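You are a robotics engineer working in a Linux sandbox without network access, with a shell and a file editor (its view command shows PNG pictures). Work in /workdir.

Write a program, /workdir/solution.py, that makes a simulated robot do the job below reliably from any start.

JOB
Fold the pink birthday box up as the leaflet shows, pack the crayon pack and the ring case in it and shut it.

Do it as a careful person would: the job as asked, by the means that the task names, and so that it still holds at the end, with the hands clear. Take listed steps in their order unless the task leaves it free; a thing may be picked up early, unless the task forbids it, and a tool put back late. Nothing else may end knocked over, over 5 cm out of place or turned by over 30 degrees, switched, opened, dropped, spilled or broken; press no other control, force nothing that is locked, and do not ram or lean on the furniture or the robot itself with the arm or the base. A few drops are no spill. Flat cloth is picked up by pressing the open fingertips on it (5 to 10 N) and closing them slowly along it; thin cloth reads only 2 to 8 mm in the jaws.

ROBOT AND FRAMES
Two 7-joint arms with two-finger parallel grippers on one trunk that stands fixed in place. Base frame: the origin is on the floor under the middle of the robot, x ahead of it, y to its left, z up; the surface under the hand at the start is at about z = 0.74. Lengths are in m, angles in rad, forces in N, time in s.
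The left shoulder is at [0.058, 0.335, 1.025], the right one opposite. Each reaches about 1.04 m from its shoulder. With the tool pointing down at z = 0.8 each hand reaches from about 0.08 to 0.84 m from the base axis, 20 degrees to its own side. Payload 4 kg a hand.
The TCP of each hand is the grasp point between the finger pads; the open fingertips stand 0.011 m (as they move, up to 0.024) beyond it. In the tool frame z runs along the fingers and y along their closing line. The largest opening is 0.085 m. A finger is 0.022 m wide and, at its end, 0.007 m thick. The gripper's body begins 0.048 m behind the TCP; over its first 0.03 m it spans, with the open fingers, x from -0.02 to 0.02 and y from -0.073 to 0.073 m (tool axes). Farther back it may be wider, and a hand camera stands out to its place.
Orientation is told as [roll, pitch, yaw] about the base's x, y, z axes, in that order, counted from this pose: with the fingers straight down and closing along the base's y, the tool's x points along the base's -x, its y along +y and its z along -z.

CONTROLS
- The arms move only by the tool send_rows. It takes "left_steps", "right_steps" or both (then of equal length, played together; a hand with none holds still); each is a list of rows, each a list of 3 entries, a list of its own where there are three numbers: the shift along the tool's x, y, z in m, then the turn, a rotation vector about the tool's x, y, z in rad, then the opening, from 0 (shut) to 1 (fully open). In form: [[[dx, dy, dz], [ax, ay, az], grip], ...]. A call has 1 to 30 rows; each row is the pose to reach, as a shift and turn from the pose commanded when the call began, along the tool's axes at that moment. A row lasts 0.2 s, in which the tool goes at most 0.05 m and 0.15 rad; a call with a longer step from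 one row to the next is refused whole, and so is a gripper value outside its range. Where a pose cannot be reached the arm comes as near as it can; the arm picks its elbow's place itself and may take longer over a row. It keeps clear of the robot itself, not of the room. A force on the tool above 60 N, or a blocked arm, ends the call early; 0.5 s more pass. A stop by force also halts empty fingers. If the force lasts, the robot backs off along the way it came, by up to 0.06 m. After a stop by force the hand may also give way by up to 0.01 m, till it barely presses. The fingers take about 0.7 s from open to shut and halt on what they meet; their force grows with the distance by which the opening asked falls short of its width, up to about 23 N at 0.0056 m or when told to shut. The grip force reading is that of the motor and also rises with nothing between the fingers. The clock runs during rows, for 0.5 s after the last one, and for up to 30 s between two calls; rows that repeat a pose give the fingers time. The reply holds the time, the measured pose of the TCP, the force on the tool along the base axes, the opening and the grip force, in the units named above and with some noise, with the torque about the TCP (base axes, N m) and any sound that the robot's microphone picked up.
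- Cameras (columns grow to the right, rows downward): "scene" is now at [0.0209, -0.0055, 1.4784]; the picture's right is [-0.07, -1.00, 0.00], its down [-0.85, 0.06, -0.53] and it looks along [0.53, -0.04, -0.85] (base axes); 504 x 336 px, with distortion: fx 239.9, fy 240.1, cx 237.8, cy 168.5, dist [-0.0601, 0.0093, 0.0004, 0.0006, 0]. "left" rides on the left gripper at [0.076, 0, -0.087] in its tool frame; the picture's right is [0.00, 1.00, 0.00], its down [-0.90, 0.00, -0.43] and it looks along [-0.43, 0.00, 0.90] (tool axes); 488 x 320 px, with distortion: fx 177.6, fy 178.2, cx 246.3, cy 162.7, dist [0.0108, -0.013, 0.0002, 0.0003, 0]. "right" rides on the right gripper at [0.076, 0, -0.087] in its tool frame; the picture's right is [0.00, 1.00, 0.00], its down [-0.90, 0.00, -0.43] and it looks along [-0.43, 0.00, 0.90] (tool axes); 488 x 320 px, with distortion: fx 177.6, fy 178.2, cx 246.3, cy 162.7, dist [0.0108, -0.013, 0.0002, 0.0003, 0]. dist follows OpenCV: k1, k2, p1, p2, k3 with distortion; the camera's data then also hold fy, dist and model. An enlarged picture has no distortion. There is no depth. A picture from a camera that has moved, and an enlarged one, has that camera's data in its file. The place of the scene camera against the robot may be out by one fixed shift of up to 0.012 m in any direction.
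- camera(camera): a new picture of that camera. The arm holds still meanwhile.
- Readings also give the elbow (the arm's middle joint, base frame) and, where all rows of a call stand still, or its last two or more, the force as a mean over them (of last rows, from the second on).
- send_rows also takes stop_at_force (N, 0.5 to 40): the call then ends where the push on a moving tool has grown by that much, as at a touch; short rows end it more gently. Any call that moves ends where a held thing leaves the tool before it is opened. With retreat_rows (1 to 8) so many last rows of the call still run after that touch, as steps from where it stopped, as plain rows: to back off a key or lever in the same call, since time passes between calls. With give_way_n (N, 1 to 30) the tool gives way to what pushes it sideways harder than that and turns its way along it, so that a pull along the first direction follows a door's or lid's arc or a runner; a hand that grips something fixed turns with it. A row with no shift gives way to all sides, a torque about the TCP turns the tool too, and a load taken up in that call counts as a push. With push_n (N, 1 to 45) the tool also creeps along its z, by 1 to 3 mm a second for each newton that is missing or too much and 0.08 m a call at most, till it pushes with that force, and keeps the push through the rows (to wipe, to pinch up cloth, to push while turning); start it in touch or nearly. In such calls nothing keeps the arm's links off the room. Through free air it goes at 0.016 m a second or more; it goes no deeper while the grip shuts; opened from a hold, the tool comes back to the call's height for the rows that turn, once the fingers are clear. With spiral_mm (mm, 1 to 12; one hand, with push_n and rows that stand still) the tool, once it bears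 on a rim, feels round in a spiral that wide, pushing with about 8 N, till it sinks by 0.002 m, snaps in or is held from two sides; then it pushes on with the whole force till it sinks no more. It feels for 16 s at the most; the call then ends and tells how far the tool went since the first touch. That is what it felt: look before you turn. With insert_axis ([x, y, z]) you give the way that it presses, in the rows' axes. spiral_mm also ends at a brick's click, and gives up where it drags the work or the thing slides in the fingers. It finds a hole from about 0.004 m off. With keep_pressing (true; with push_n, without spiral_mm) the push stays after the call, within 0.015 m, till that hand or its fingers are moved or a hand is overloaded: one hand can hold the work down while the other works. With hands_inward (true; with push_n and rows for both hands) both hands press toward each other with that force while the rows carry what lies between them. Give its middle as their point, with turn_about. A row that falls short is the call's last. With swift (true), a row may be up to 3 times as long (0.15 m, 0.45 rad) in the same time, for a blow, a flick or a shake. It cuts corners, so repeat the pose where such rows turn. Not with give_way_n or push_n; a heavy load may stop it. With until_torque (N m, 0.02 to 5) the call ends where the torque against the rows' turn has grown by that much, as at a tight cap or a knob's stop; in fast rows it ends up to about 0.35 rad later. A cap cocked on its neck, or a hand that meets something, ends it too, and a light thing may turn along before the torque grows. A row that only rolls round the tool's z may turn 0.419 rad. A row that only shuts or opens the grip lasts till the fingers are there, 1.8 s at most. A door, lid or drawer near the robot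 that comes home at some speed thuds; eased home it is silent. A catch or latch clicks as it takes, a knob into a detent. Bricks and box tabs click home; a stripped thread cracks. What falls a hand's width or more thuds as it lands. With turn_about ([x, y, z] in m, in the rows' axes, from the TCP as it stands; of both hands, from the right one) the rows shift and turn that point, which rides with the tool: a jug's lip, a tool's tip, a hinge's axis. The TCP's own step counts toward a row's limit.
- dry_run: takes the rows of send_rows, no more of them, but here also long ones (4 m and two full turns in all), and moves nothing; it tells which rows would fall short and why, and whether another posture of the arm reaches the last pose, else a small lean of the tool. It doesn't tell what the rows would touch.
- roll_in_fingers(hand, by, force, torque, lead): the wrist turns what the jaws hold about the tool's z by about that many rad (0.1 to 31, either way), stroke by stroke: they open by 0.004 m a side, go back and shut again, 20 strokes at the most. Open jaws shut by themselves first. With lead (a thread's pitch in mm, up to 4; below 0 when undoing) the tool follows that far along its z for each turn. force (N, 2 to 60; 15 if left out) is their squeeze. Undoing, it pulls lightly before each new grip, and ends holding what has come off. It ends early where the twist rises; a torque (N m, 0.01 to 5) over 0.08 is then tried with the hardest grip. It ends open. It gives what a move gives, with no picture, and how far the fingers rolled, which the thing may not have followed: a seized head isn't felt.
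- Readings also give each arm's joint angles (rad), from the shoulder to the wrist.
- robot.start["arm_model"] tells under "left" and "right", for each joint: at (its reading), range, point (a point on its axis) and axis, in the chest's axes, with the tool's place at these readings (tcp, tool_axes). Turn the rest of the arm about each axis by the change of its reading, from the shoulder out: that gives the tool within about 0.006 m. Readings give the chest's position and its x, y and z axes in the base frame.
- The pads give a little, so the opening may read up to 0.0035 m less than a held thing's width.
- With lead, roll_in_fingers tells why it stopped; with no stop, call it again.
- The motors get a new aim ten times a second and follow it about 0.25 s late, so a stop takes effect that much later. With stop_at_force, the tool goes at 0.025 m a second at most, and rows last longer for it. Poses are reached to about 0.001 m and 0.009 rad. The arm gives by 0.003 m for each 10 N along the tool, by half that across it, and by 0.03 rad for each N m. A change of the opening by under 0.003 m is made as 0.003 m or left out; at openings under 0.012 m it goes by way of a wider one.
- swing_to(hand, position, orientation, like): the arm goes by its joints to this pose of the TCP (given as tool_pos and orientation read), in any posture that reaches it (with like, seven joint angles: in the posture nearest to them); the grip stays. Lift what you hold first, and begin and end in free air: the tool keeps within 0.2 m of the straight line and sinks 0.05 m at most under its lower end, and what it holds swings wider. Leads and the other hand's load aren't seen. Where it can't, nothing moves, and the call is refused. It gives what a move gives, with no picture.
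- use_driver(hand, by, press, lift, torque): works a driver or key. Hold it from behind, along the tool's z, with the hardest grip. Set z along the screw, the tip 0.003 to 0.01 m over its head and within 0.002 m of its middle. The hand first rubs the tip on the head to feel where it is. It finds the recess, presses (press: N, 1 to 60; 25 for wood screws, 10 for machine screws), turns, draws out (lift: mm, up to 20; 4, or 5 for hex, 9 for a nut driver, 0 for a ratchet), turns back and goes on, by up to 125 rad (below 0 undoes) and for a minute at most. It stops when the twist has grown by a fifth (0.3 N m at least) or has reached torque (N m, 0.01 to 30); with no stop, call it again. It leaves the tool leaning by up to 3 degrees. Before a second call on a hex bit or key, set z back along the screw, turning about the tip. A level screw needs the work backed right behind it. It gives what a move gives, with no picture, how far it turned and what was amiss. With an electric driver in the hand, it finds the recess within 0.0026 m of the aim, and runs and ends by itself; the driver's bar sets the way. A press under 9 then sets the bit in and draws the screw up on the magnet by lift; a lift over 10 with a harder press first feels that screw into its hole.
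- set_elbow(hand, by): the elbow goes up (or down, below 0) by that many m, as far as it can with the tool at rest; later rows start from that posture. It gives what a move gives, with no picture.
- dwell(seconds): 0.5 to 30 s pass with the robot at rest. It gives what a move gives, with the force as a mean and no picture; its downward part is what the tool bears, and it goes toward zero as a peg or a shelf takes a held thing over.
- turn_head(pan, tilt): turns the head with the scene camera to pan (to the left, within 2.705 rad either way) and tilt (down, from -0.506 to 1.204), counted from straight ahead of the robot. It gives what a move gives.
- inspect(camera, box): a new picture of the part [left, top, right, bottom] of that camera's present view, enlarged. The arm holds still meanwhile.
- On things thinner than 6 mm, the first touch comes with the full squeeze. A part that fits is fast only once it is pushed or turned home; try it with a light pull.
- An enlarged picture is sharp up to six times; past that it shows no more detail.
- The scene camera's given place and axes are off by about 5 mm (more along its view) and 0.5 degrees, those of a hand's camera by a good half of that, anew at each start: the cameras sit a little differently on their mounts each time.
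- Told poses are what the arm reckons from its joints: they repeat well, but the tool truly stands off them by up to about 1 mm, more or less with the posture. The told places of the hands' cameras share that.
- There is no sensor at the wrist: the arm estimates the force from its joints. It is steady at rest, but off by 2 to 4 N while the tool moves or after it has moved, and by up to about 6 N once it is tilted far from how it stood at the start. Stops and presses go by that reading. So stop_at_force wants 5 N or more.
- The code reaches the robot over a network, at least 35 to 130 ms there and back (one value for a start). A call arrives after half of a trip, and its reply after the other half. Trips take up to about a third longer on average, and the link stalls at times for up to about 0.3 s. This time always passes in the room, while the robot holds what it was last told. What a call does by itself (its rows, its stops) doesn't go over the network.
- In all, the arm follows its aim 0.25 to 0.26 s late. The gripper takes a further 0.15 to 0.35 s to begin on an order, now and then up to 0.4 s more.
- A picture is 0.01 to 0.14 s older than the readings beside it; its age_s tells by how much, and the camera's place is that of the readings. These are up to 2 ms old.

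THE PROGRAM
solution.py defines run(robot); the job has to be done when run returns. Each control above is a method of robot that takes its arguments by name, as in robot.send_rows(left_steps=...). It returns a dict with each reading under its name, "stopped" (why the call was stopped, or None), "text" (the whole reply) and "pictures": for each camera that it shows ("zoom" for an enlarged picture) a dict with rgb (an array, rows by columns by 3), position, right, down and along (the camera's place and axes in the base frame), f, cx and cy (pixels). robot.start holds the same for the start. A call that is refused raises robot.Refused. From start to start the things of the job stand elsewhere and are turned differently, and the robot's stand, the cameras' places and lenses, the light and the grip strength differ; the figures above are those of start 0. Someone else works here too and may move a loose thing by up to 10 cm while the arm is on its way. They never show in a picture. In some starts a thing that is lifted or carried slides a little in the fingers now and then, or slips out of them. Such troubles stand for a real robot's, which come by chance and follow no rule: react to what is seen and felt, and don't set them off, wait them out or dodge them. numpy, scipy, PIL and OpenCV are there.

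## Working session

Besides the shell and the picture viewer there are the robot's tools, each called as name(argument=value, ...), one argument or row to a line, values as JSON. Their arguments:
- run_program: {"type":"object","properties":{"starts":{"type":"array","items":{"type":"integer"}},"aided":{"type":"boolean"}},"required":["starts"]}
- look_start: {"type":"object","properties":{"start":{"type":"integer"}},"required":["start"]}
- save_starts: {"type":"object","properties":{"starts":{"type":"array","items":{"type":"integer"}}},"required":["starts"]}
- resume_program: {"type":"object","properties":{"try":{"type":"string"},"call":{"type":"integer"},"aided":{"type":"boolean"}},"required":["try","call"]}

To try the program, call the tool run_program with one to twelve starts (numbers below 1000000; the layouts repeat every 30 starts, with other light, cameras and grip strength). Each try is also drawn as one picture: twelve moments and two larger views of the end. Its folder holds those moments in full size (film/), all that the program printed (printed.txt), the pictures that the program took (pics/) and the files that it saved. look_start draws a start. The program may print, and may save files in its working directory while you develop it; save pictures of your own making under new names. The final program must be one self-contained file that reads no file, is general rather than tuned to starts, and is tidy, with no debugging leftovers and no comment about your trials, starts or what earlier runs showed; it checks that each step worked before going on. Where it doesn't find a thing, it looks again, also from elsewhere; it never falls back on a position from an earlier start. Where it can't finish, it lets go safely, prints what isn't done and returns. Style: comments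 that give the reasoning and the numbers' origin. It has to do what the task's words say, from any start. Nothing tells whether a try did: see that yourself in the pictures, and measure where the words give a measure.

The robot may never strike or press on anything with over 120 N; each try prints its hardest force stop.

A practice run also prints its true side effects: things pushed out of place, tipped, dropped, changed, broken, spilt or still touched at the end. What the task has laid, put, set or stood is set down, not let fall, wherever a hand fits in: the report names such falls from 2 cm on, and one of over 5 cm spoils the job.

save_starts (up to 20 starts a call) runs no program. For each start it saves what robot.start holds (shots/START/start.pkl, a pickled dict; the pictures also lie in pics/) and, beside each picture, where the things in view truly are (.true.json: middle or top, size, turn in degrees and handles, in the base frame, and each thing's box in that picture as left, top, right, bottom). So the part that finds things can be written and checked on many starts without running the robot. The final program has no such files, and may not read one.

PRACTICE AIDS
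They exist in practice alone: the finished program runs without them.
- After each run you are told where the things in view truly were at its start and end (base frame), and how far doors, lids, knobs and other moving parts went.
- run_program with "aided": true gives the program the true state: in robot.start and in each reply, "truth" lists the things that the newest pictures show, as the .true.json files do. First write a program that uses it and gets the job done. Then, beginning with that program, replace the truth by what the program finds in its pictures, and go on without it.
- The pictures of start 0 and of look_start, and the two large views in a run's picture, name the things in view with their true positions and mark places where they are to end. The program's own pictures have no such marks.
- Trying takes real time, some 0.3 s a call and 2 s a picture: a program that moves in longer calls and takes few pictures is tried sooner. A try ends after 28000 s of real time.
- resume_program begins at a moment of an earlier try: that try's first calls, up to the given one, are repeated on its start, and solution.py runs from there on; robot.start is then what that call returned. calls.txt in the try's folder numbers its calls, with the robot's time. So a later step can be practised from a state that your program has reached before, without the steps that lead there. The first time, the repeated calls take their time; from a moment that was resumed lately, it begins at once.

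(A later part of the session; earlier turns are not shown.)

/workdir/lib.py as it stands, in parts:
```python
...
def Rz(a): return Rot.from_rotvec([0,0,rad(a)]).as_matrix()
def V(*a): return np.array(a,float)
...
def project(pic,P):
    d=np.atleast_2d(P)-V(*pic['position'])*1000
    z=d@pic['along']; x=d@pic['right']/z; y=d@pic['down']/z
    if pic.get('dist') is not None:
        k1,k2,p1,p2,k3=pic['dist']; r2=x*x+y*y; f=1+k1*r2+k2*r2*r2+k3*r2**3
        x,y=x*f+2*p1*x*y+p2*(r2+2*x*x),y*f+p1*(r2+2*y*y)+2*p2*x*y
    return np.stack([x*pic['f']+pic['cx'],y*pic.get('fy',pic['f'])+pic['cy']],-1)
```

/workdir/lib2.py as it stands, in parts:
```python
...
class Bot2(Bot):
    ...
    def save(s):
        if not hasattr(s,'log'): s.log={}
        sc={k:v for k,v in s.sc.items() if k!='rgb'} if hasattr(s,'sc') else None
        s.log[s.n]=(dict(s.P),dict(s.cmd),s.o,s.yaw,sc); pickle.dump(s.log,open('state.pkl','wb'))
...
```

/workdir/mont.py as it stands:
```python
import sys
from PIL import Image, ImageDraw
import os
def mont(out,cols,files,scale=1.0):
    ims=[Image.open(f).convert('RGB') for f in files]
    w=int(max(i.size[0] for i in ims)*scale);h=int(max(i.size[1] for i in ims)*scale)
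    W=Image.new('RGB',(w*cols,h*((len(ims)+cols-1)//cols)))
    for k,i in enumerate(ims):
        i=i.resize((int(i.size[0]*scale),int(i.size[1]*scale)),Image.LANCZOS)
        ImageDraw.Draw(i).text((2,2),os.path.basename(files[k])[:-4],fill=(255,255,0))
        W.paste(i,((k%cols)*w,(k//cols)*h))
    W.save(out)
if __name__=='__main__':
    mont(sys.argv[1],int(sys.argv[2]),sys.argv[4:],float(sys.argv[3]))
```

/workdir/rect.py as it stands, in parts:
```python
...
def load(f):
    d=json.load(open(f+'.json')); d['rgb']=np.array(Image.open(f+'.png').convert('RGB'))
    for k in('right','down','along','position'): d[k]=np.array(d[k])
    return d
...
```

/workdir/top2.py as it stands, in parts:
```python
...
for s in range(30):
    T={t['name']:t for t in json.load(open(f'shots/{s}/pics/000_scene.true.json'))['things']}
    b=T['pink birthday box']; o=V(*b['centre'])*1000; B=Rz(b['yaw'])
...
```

View /workdir/v/m.png

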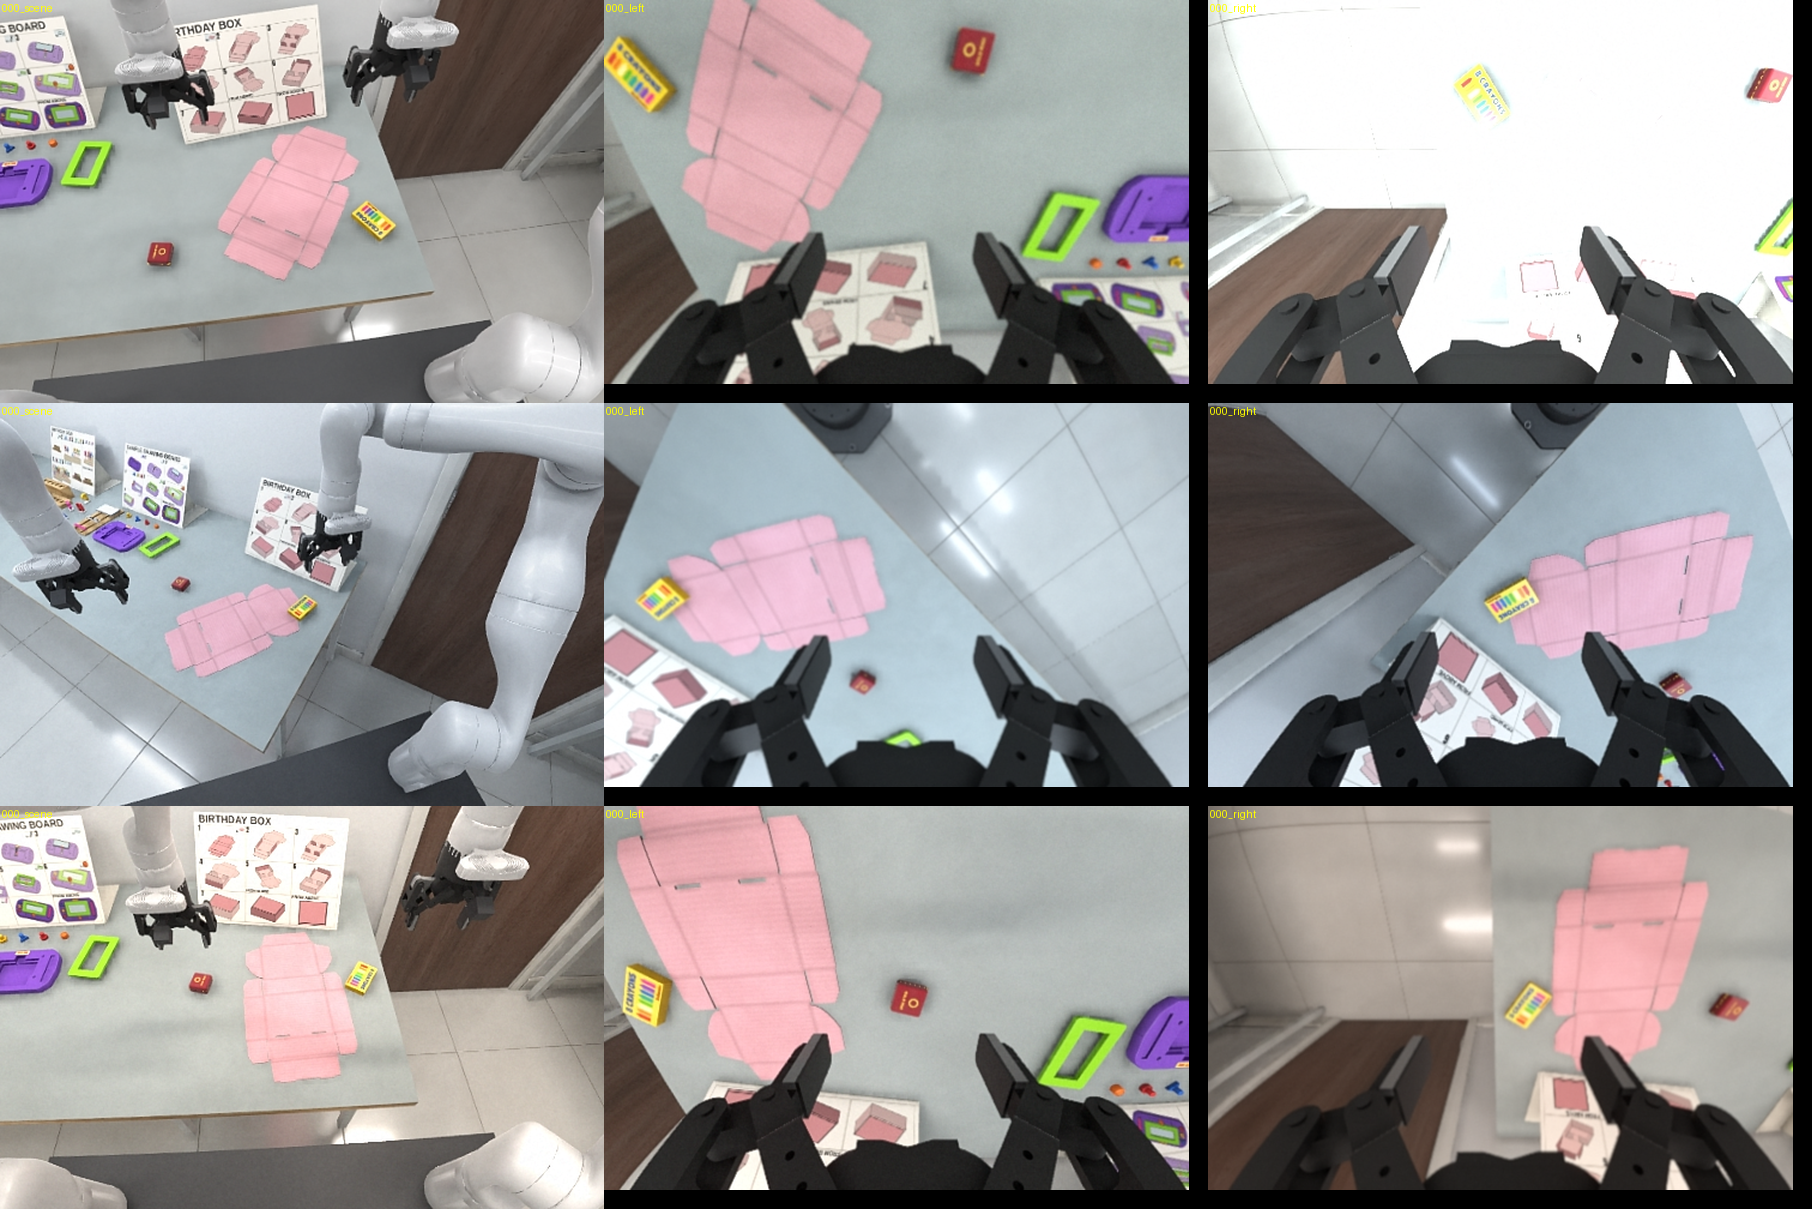

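```bash
cd /workdir; python - <<'E'
import numpy as np
from PIL import Image
for s in range(30):
    o=[]
    for c in ('scene','left','right'):
        a=np.array(Image.open(f'shots/{s}/pics/000_{c}.png').convert('RGB'))
        o.append('%3d %.2f'%(np.median(a),(a.min(2)>250).mean()))
    print(s,' | '.join(o), end='   ' if s%2==0 else '\n')
E
python - <<'E'
import numpy as np,glob
from PIL import Image
for f in sorted(glob.glob('/workdir/runs/*/pics/*.png')):
    a=np.array(Image.open(f).convert('RGB'))
    if np.median(a)>225 or np.median(a)<70: print(f,np.median(a))
print(len(glob.glob('/workdir/runs/*/pics/*.png')))
E
cat > solution.py <<'E'
import numpy as np
def run(robot):
    for i in range(3):
        for c in ('scene','left','right'):
            a=robot.camera(camera=c)['pictures'][c]['rgb']; print(c,np.median(a),end=' ')
        a=robot.inspect(camera='right',box=[200,20,420,170])['pictures']['zoom']['rgb']; print(np.median(a),a.shape)
        r=robot.send_rows(right_steps=[[[0,0.01*k,0],[0,0,0],1] for k in range(5)]); print(list(r.get('pictures',{})))
E
```

```text
0 151 0.00 | 195 0.01 | 156 0.00   1 167 0.00 | 170 0.00 | 254 0.63
2 146 0.00 | 158 0.00 | 142 0.00   3 157 0.00 | 176 0.00 | 150 0.00
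4 152 0.00 | 148 0.00 | 149 0.00   5 162 0.00 | 177 0.00 | 146 0.00
6 134 0.00 | 116 0.00 | 158 0.00   7 150 0.00 | 166 0.00 | 140 0.00
8 147 0.00 | 165 0.00 | 143 0.00   9 151 0.00 | 168 0.00 | 121 0.00
10 171 0.00 | 192 0.02 | 152 0.00   11 160 0.00 | 163 0.00 | 173 0.00
12 163 0.00 | 178 0.00 | 172 0.00   13 154 0.00 | 139 0.00 | 174 0.00
14 149 0.00 | 149 0.00 | 138 0.00   15 165 0.00 | 157 0.00 | 166 0.00
16 159 0.00 | 144 0.00 | 147 0.00   17 163 0.00 | 186 0.00 | 168 0.00
18 132 0.00 | 152 0.00 | 118 0.00   19 164 0.01 | 193 0.03 | 169 0.02
20 187 0.05 | 180 0.00 | 161 0.00   21 159 0.00 | 153 0.00 | 177 0.00
22 128 0.00 | 174 0.00 | 153 0.00   23 154 0.00 | 210 0.02 | 164 0.00
24 151 0.00 | 158 0.00 | 137 0.00   25 145 0.00 | 143 0.00 | 150 0.00
26 137 0.00 | 154 0.00 | 133 0.00   27 146 0.00 | 178 0.00 | 173 0.00
28 146 0.00 | 154 0.00 | 132 0.00   29 155 0.01 | 192 0.01 | 160 0.00
/workdir/runs/003_start13/pics/013_zoom.png 58.0
/workdir/runs/038_start1/pics/000_right.png 254.0
199
```

run_program(
  starts=[1],
)

```text
start 1: the program ran to its end; ended at 7 s after 15 calls; force stops 0; side effects: none; picture: runs/039_start1/film.png
truly, at the start (base frame, m): pink birthday box middle [0.494, -0.073, 0.742], turned -122.0 degrees; crayon pack middle [0.425, -0.277, 0.748], turned 34.0 degrees; pink birthday box inside top [0.495, -0.074, 0.743], turned -122.0 degrees; ring case middle [0.4, 0.224, 0.753], turned 172.0 degrees; pink birthday box left front ear middle [0.472, 0.067, 0.742], turned to -0.0 degrees (shut 90.0, open 0.0); pink birthday box left side middle [0.55, 0.018, 0.742], turned to -0.0 degrees (shut 90.0, open 0.0); pink birthday box right back ear middle [0.515, -0.213, 0.742], turned to -0.0 degrees (shut 90.0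, open 0.0); pink birthday box left back ear middle [0.628, -0.031, 0.742], turned to -0.0 degrees (shut 90.0, open 0.0); pink birthday box front wall middle [0.415, -0.024, 0.742], turned to -0.1 degrees (shut 90.0, open 0.0); pink birthday box wall top middle [0.391, -0.009, 0.742], turned to -0.0 degrees (shut 90.0, open 0.0); pink birthday box right side middle [0.437, -0.164, 0.742], turned to -0.0 degrees (shut 90.0, open 0.0); pink birthday box inner wall middle [0.367, 0.006, 0.742], turned to 0.0 degrees (shut 90.0, open 0.0); pink birthday box right lid wing middle [0.598, -0.251, 0.742], turned to -0.0 degrees (shut 90.0, open 0.0); pink birthday box back wall middle [0.572, -0.122, 0.742], turned to -0.0 degrees (shut 90.0, open 0.0); pink birthday box lid middle [0.646, -0.168, 0.742], turned to 0.1 degrees (shut 90.0, open 0.0); pink birthday box right front ear middle [0.359, -0.115, 0.742], turned to -0.0 degrees (shut 90.0, open 0.0)
truly, at the end (base frame, m): pink birthday box middle [0.494, -0.073, 0.742], turned -122.0 degrees; crayon pack middle [0.425, -0.277, 0.748], turned 34.0 degrees; pink birthday box inside top [0.495, -0.074, 0.743], turned -122.0 degrees; ring case middle [0.4, 0.224, 0.753], turned 172.0 degrees; pink birthday box left front ear middle [0.472, 0.067, 0.742], turned to -0.0 degrees (shut 90.0, open 0.0); pink birthday box left side middle [0.55, 0.018, 0.742], turned to -0.0 degrees (shut 90.0, open 0.0); pink birthday box left back ear middle [0.628, -0.031, 0.742], turned to -0.0 degrees (shut 90.0, open 0.0); pink birthday box front wall middle [0.415, -0.024, 0.742], turned to -0.1 degrees (shut 90.0, open 0.0); pink birthday box right side middle [0.437, -0.164, 0.742], turned to -0.0 degrees (shut 90.0, open 0.0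); pink birthday box wall top middle [0.391, -0.009, 0.742], turned to -0.0 degrees (shut 90.0, open 0.0); pink birthday box back wall middle [0.572, -0.122, 0.742], turned to -0.0 degrees (shut 90.0, open 0.0); pink birthday box right back ear middle [0.515, -0.213, 0.742], turned to -0.0 degrees (shut 90.0, open 0.0); pink birthday box inner wall middle [0.367, 0.006, 0.742], turned to 0.0 degrees (shut 90.0, open 0.0); pink birthday box right front ear middle [0.359, -0.115, 0.742], turned to -0.0 degrees (shut 90.0, open 0.0); pink birthday box lid middle [0.646, -0.168, 0.742], turned to 0.1 degrees (shut 90.0, open 0.0); pink birthday box right lid wing middle [0.598, -0.251, 0.742], turned to -0.0 degrees (shut 90.0, open 0.0)
truly, parts that move: pink birthday box left front ear turns from 90 (shut) to 0 (open) degrees: -0 at the start, -0 to -0 on the way, -0 at the end; pink birthday box left side turns from 90 (shut) to 0 (open) degrees: -0 at the start, -0 to -0 on the way, -0 at the end; pink birthday box right back ear turns from 90 (shut) to 0 (open) degrees: -0 at the start, -0 to -0 on the way, -0 at the end; pink birthday box left back ear turns from 90 (shut) to 0 (open) degrees: -0 at the start, -0 to -0 on the way, -0 at the end; pink birthday box front wall turns from 90 (shut) to 0 (open) degrees: -0.1 at the start, -0.1 to -0.1 on the way, -0.1 at the end; pink birthday box wall top turns from 90 (shut) to 0 (open) degrees: -0 at the start, -0 to -0 on the way, -0 at the end; pink birthday box right side turns from 90 (shut) to 0 (open) degrees: -0 at the start, -0 to -0 on the way, -0 at the end; pink birthday box inner wall turns from 90 (shut) to 0 (open) degrees: 0 at the start, 0 to 0 on the way, 0 at the end
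scene 167.0 left 171.0 right 254.0 255.0 (321, 488, 3)
[]
scene 167.0 left 162.0 right 254.0 255.0 (321, 488, 3)
[]
scene 167.0 left 165.0 right 254.0 255.0 (321, 488, 3)
[]
```

save_starts(
  starts=[30,31,32,33,34,35,36,37,38,39,40,41,42,43,44,45,46,47,48,49],
)

```text
shots/30: start.pkl, pics/000_scene.true.json, pics/000_right.true.json, pics/000_left.true.json
shots/31: start.pkl, pics/000_scene.true.json, pics/000_right.true.json, pics/000_left.true.json
shots/32: start.pkl, pics/000_scene.true.json, pics/000_right.true.json, pics/000_left.true.json
shots/33: start.pkl, pics/000_scene.true.json, pics/000_right.true.json, pics/000_left.true.json
shots/34: start.pkl, pics/000_scene.true.json, pics/000_right.true.json, pics/000_left.true.json
shots/35: start.pkl, pics/000_scene.true.json, pics/000_right.true.json, pics/000_left.true.json
shots/36: start.pkl, pics/000_scene.true.json, pics/000_right.true.json, pics/000_left.true.json
shots/37: start.pkl, pics/000_scene.true.json, pics/000_right.true.json, pics/000_left.true.json
shots/38: start.pkl, pics/000_scene.true.json, pics/000_right.true.json, pics/000_left.true.json
shots/39: start.pkl, pics/000_scene.true.json, pics/000_right.true.json, pics/000_left.true.json
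shots/40: start.pkl, pics/000_scene.true.json, pics/000_right.true.json, pics/000_left.true.json
shots/41: start.pkl, pics/000_scene.true.json, pics/000_right.true.json, pics/000_left.true.json
shots/42: start.pkl, pics/000_scene.true.json, pics/000_right.true.json, pics/000_left.true.json
shots/43: start.pkl, pics/000_scene.true.json, pics/000_right.true.json, pics/000_left.true.json
shots/44: start.pkl, pics/000_scene.true.json, pics/000_right.true.json, pics/000_left.true.json
shots/45: start.pkl, pics/000_scene.true.json, pics/000_right.true.json, pics/000_left.true.json
shots/46: start.pkl, pics/000_scene.true.json, pics/000_right.true.json, pics/000_left.true.json
shots/47: start.pkl, pics/000_scene.true.json, pics/000_right.true.json, pics/000_left.true.json
shots/48: start.pkl, pics/000_scene.true.json, pics/000_right.true.json, pics/000_left.true.json
shots/49: start.pkl, pics/000_scene.true.json, pics/000_right.true.json, pics/000_left.true.json
```

save_starts(
  starts=[50,51,52,53,54,55,56,57,58,59,60,61,62,63,64,65,66,67,68,69],
)

```text
shots/50: start.pkl, pics/000_scene.true.json, pics/000_right.true.json, pics/000_left.true.json
shots/51: start.pkl, pics/000_scene.true.json, pics/000_right.true.json, pics/000_left.true.json
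shots/52: start.pkl, pics/000_scene.true.json, pics/000_right.true.json, pics/000_left.true.json
shots/53: start.pkl, pics/000_scene.true.json, pics/000_right.true.json, pics/000_left.true.json
shots/54: start.pkl, pics/000_scene.true.json, pics/000_right.true.json, pics/000_left.true.json
shots/55: start.pkl, pics/000_scene.true.json, pics/000_right.true.json, pics/000_left.true.json
shots/56: start.pkl, pics/000_scene.true.json, pics/000_right.true.json, pics/000_left.true.json
shots/57: start.pkl, pics/000_scene.true.json, pics/000_right.true.json, pics/000_left.true.json
shots/58: start.pkl, pics/000_scene.true.json, pics/000_right.true.json, pics/000_left.true.json
shots/59: start.pkl, pics/000_scene.true.json, pics/000_right.true.json, pics/000_left.true.json
shots/60: start.pkl, pics/000_scene.true.json, pics/000_right.true.json, pics/000_left.true.json
shots/61: start.pkl, pics/000_scene.true.json, pics/000_right.true.json, pics/000_left.true.json
shots/62: start.pkl, pics/000_scene.true.json, pics/000_right.true.json, pics/000_left.true.json
shots/63: start.pkl, pics/000_scene.true.json, pics/000_right.true.json, pics/000_left.true.json
shots/64: start.pkl, pics/000_scene.true.json, pics/000_right.true.json, pics/000_left.true.json
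shots/65: start.pkl, pics/000_scene.true.json, pics/000_right.true.json, pics/000_left.true.json
shots/66: start.pkl, pics/000_scene.true.json, pics/000_right.true.json, pics/000_left.true.json
shots/67: start.pkl, pics/000_scene.true.json, pics/000_right.true.json, pics/000_left.true.json
shots/68: start.pkl, pics/000_scene.true.json, pics/000_right.true.json, pics/000_left.true.json
shots/69: start.pkl, pics/000_scene.true.json, pics/000_right.true.json, pics/000_left.true.json
```

save_starts(
  starts=[70,71,72,73,74,75,76,77,78,79,80,81,82,83,84,85,86,87,88,89],
)

```text
shots/70: start.pkl, pics/000_scene.true.json, pics/000_right.true.json, pics/000_left.true.json
shots/71: start.pkl, pics/000_scene.true.json, pics/000_right.true.json, pics/000_left.true.json
shots/72: start.pkl, pics/000_scene.true.json, pics/000_right.true.json, pics/000_left.true.json
shots/73: start.pkl, pics/000_scene.true.json, pics/000_right.true.json, pics/000_left.true.json
shots/74: start.pkl, pics/000_scene.true.json, pics/000_right.true.json, pics/000_left.true.json
shots/75: start.pkl, pics/000_scene.true.json, pics/000_right.true.json, pics/000_left.true.json
shots/76: start.pkl, pics/000_scene.true.json, pics/000_right.true.json, pics/000_left.true.json
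shots/77: start.pkl, pics/000_scene.true.json, pics/000_right.true.json, pics/000_left.true.json
shots/78: start.pkl, pics/000_scene.true.json, pics/000_right.true.json, pics/000_left.true.json
shots/79: start.pkl, pics/000_scene.true.json, pics/000_right.true.json, pics/000_left.true.json
shots/80: start.pkl, pics/000_scene.true.json, pics/000_right.true.json, pics/000_left.true.json
shots/81: start.pkl, pics/000_scene.true.json, pics/000_right.true.json, pics/000_left.true.json
shots/82: start.pkl, pics/000_scene.true.json, pics/000_right.true.json, pics/000_left.true.json
shots/83: start.pkl, pics/000_scene.true.json, pics/000_right.true.json, pics/000_left.true.json
shots/84: start.pkl, pics/000_scene.true.json, pics/000_right.true.json, pics/000_left.true.json
shots/85: start.pkl, pics/000_scene.true.json, pics/000_right.true.json, pics/000_left.true.json
shots/86: start.pkl, pics/000_scene.true.json, pics/000_right.true.json, pics/000_left.true.json
shots/87: start.pkl, pics/000_scene.true.json, pics/000_right.true.json, pics/000_left.true.json
shots/88: start.pkl, pics/000_scene.true.json, pics/000_right.true.json, pics/000_left.true.json
shots/89: start.pkl, pics/000_scene.true.json, pics/000_right.true.json, pics/000_left.true.json
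```

```bash
cd /workdir; python - <<'E'
import numpy as np,json
from PIL import Image
for s in range(30,90):
    o=[]
    for c in ('scene','left','right'):
        a=np.array(Image.open(f'shots/{s}/pics/000_{c}.png').convert('RGB'))
        if np.median(a)>200 or np.median(a)<110: print(s,c,np.median(a),(a.min(2)>250).mean())
    T=[{t['name']:t for t in json.load(open(f'shots/{k}/pics/000_scene.true.json'))['things']} for k in (s,s%30)]
    for n in ('pink birthday box','crayon pack','ring case'):
        if n in T[0] and n in T[1] and np.abs(np.array(T[0][n]['centre'])-T[1][n]['centre']).max()>.002: print('diff',s,n)
E
python mont.py v/m.png 8 0.48 shots/{30..85}/pics/000_scene.png
```

```text
60 left 201.0 0.010092213114754098
```

View /workdir/v/m.png

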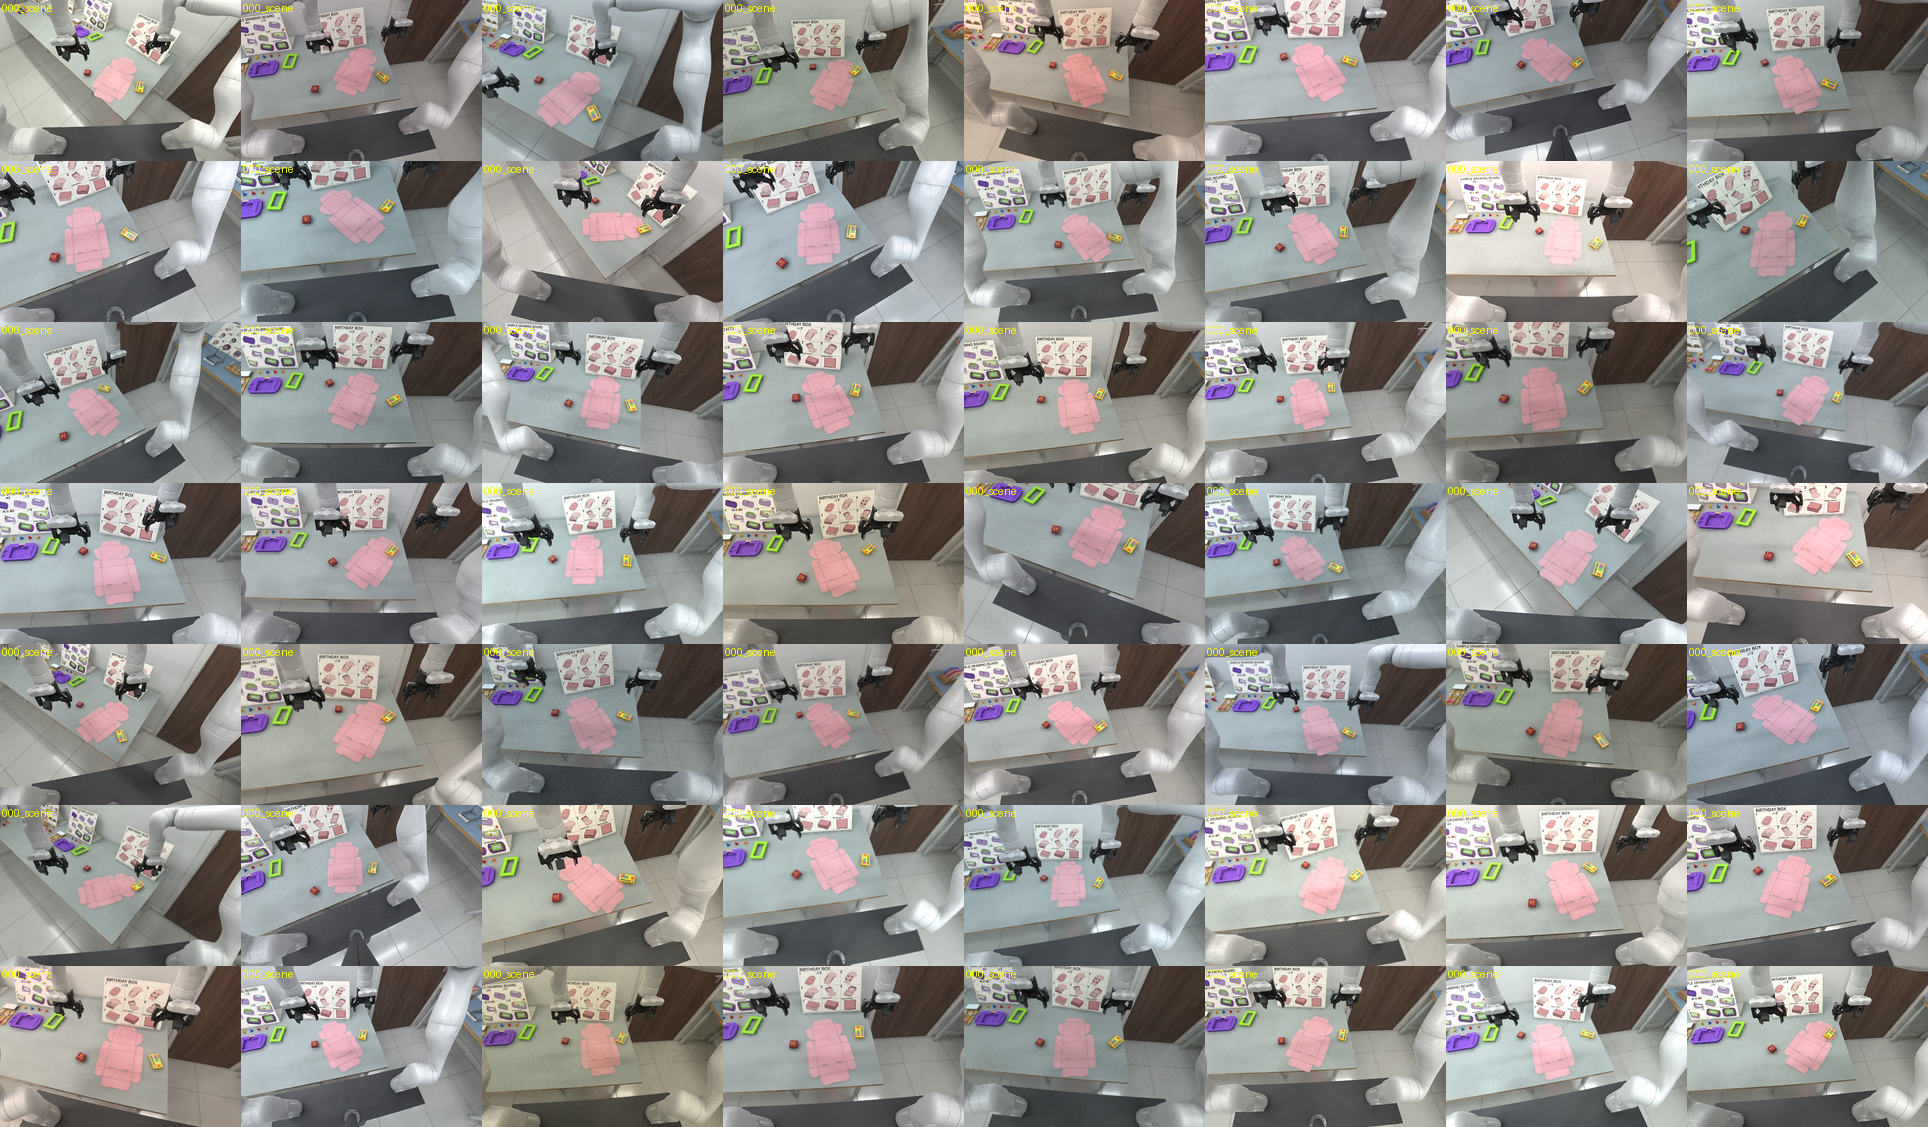

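```bash
cd /workdir; cat > cs.py <<'E'
from rect import *
def ab(p):
    p=np.asarray(p,float)+4; return np.stack([np.log(p[...,0]/p[...,1]),np.log(p[...,2]/p[...,1])],-1)
rows=[]
for s in range(90):
  for c in ('scene','left','right'):
    pic=load(f'shots/{s}/pics/000_{c}')
    T={t['name']:t for t in json.load(open(f'shots/{s}/pics/000_scene.true.json'))['things']}
    b=T['pink birthday box']; o=V(*b['centre'])*1000; B=Rz(b['yaw'])
    def col(P):
        uv=np.round(project(pic,P)).astype(int); ok=(uv>=0).all(1)&(uv[:,0]<pic['rgb'].shape[1])&(uv[:,1]<pic['rgb'].shape[0])
        return np.median(pic['rgb'][uv[ok,1],uv[ok,0]],0) if ok.sum()>.6*len(ok) else np.full(3,np.nan)
    g=lambda w,h:np.array([[x,y,0] for x in np.linspace(-w,w,9) for y in np.linspace(-h,h,9)])
    pk=col(o+g(70,50)@B.T); tb=col(o+(g(15,60)+[-160,0,0])@B.T)
    it=[col(V(*T[n]['centre'])*1000+(g(*d)+[0,0,z])@Rz(T[n]['yaw']).T) if n in T else np.full(3,np.nan) for n,d,z in(('crayon pack',(42,24),8),('ring case',(20,20),13))]
    rows.append(np.r_[pk,tb,ab(tb),ab(pk)-ab(tb),ab(it[0])-ab(tb),ab(it[1])-ab(tb),it[1]])
R=np.array(rows); np.set_printoptions(precision=2)
for k,sel in(('scene',R[::3]),('hand',np.delete(R,np.s_[::3],0))):
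    print(k); print(np.nanpercentile(sel,[0,3,50,97,100],axis=0))
im=np.array(Image.open('runs/036_start21/pics/210_zoom.png').convert('RGB')); im2=np.array(Image.open('runs/037_start21/pics/201_zoom.png').convert('RGB')); im3=np.array(Image.open('shots/44/pics/000_scene.png').convert('RGB'))
out=[]
for i in (im,im2,im3):
    x=ab(cv2.GaussianBlur(i,(0,0),.7))-V(-.1,0); out.append(np.hstack([i[:320]]+[np.repeat(np.clip(y*255,0,255)[:320,:,None],3,2).astype(np.uint8) for y in(x[...,0]*1.4+.1,x[...,1]*1.5+.5)]))
Image.fromarray(np.vstack(out)).save('v/m.png')
E
python cs.py
```

```text
scene
[[179.   137.   139.   130.   140.   130.    -0.13  -0.13   0.12   0.04   0.01  -0.88   0.4   -0.2  120.    51.    46.  ]
 [189.68 141.67 142.   138.67 146.34 139.34  -0.11  -0.09   0.24   0.05   0.04  -0.72   0.5   -0.17 125.    54.    50.67]
 [223.5  168.5  176.   163.   169.5  169.    -0.05  -0.01   0.32   0.06   0.17  -0.56   0.77  -0.03 148.    70.5   68.5 ]
 [254.33 202.66 206.66 201.99 203.   199.33   0.02   0.05   0.34   0.07   0.24  -0.3    0.94   0.05 171.97  99.    85.66]
 [255.   222.   225.   223.   220.   211.     0.05   0.06   0.35   0.07   0.27  -0.26   0.96   0.07 202.   114.    93.  ]]
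hand
[[148.   112.   119.    51.    49.    48.    -0.14  -0.08   0.     0.    -0.01  -1.    -0.06  -0.23  26.    26.    25.  ]
 [178.74 135.   143.11 122.03 130.   124.01  -0.12  -0.07   0.23   0.05   0.05  -0.92   0.28  -0.19  98.23  42.29  45.41]
 [225.   172.   179.   163.   174.   172.    -0.06  -0.01   0.33   0.06   0.17  -0.57   0.73  -0.02 156.    74.5   70.  ]
 [255.   203.63 219.63 197.98 208.   207.99   0.01   0.05   0.34   0.07   0.27  -0.23   1.04   0.1  198.   142.24 126.59]
 [255.   255.   255.   255.   255.   255.     0.07   0.06   0.35   0.08   0.3   -0.1    1.05   0.12 255.   180.   174.  ]]
```

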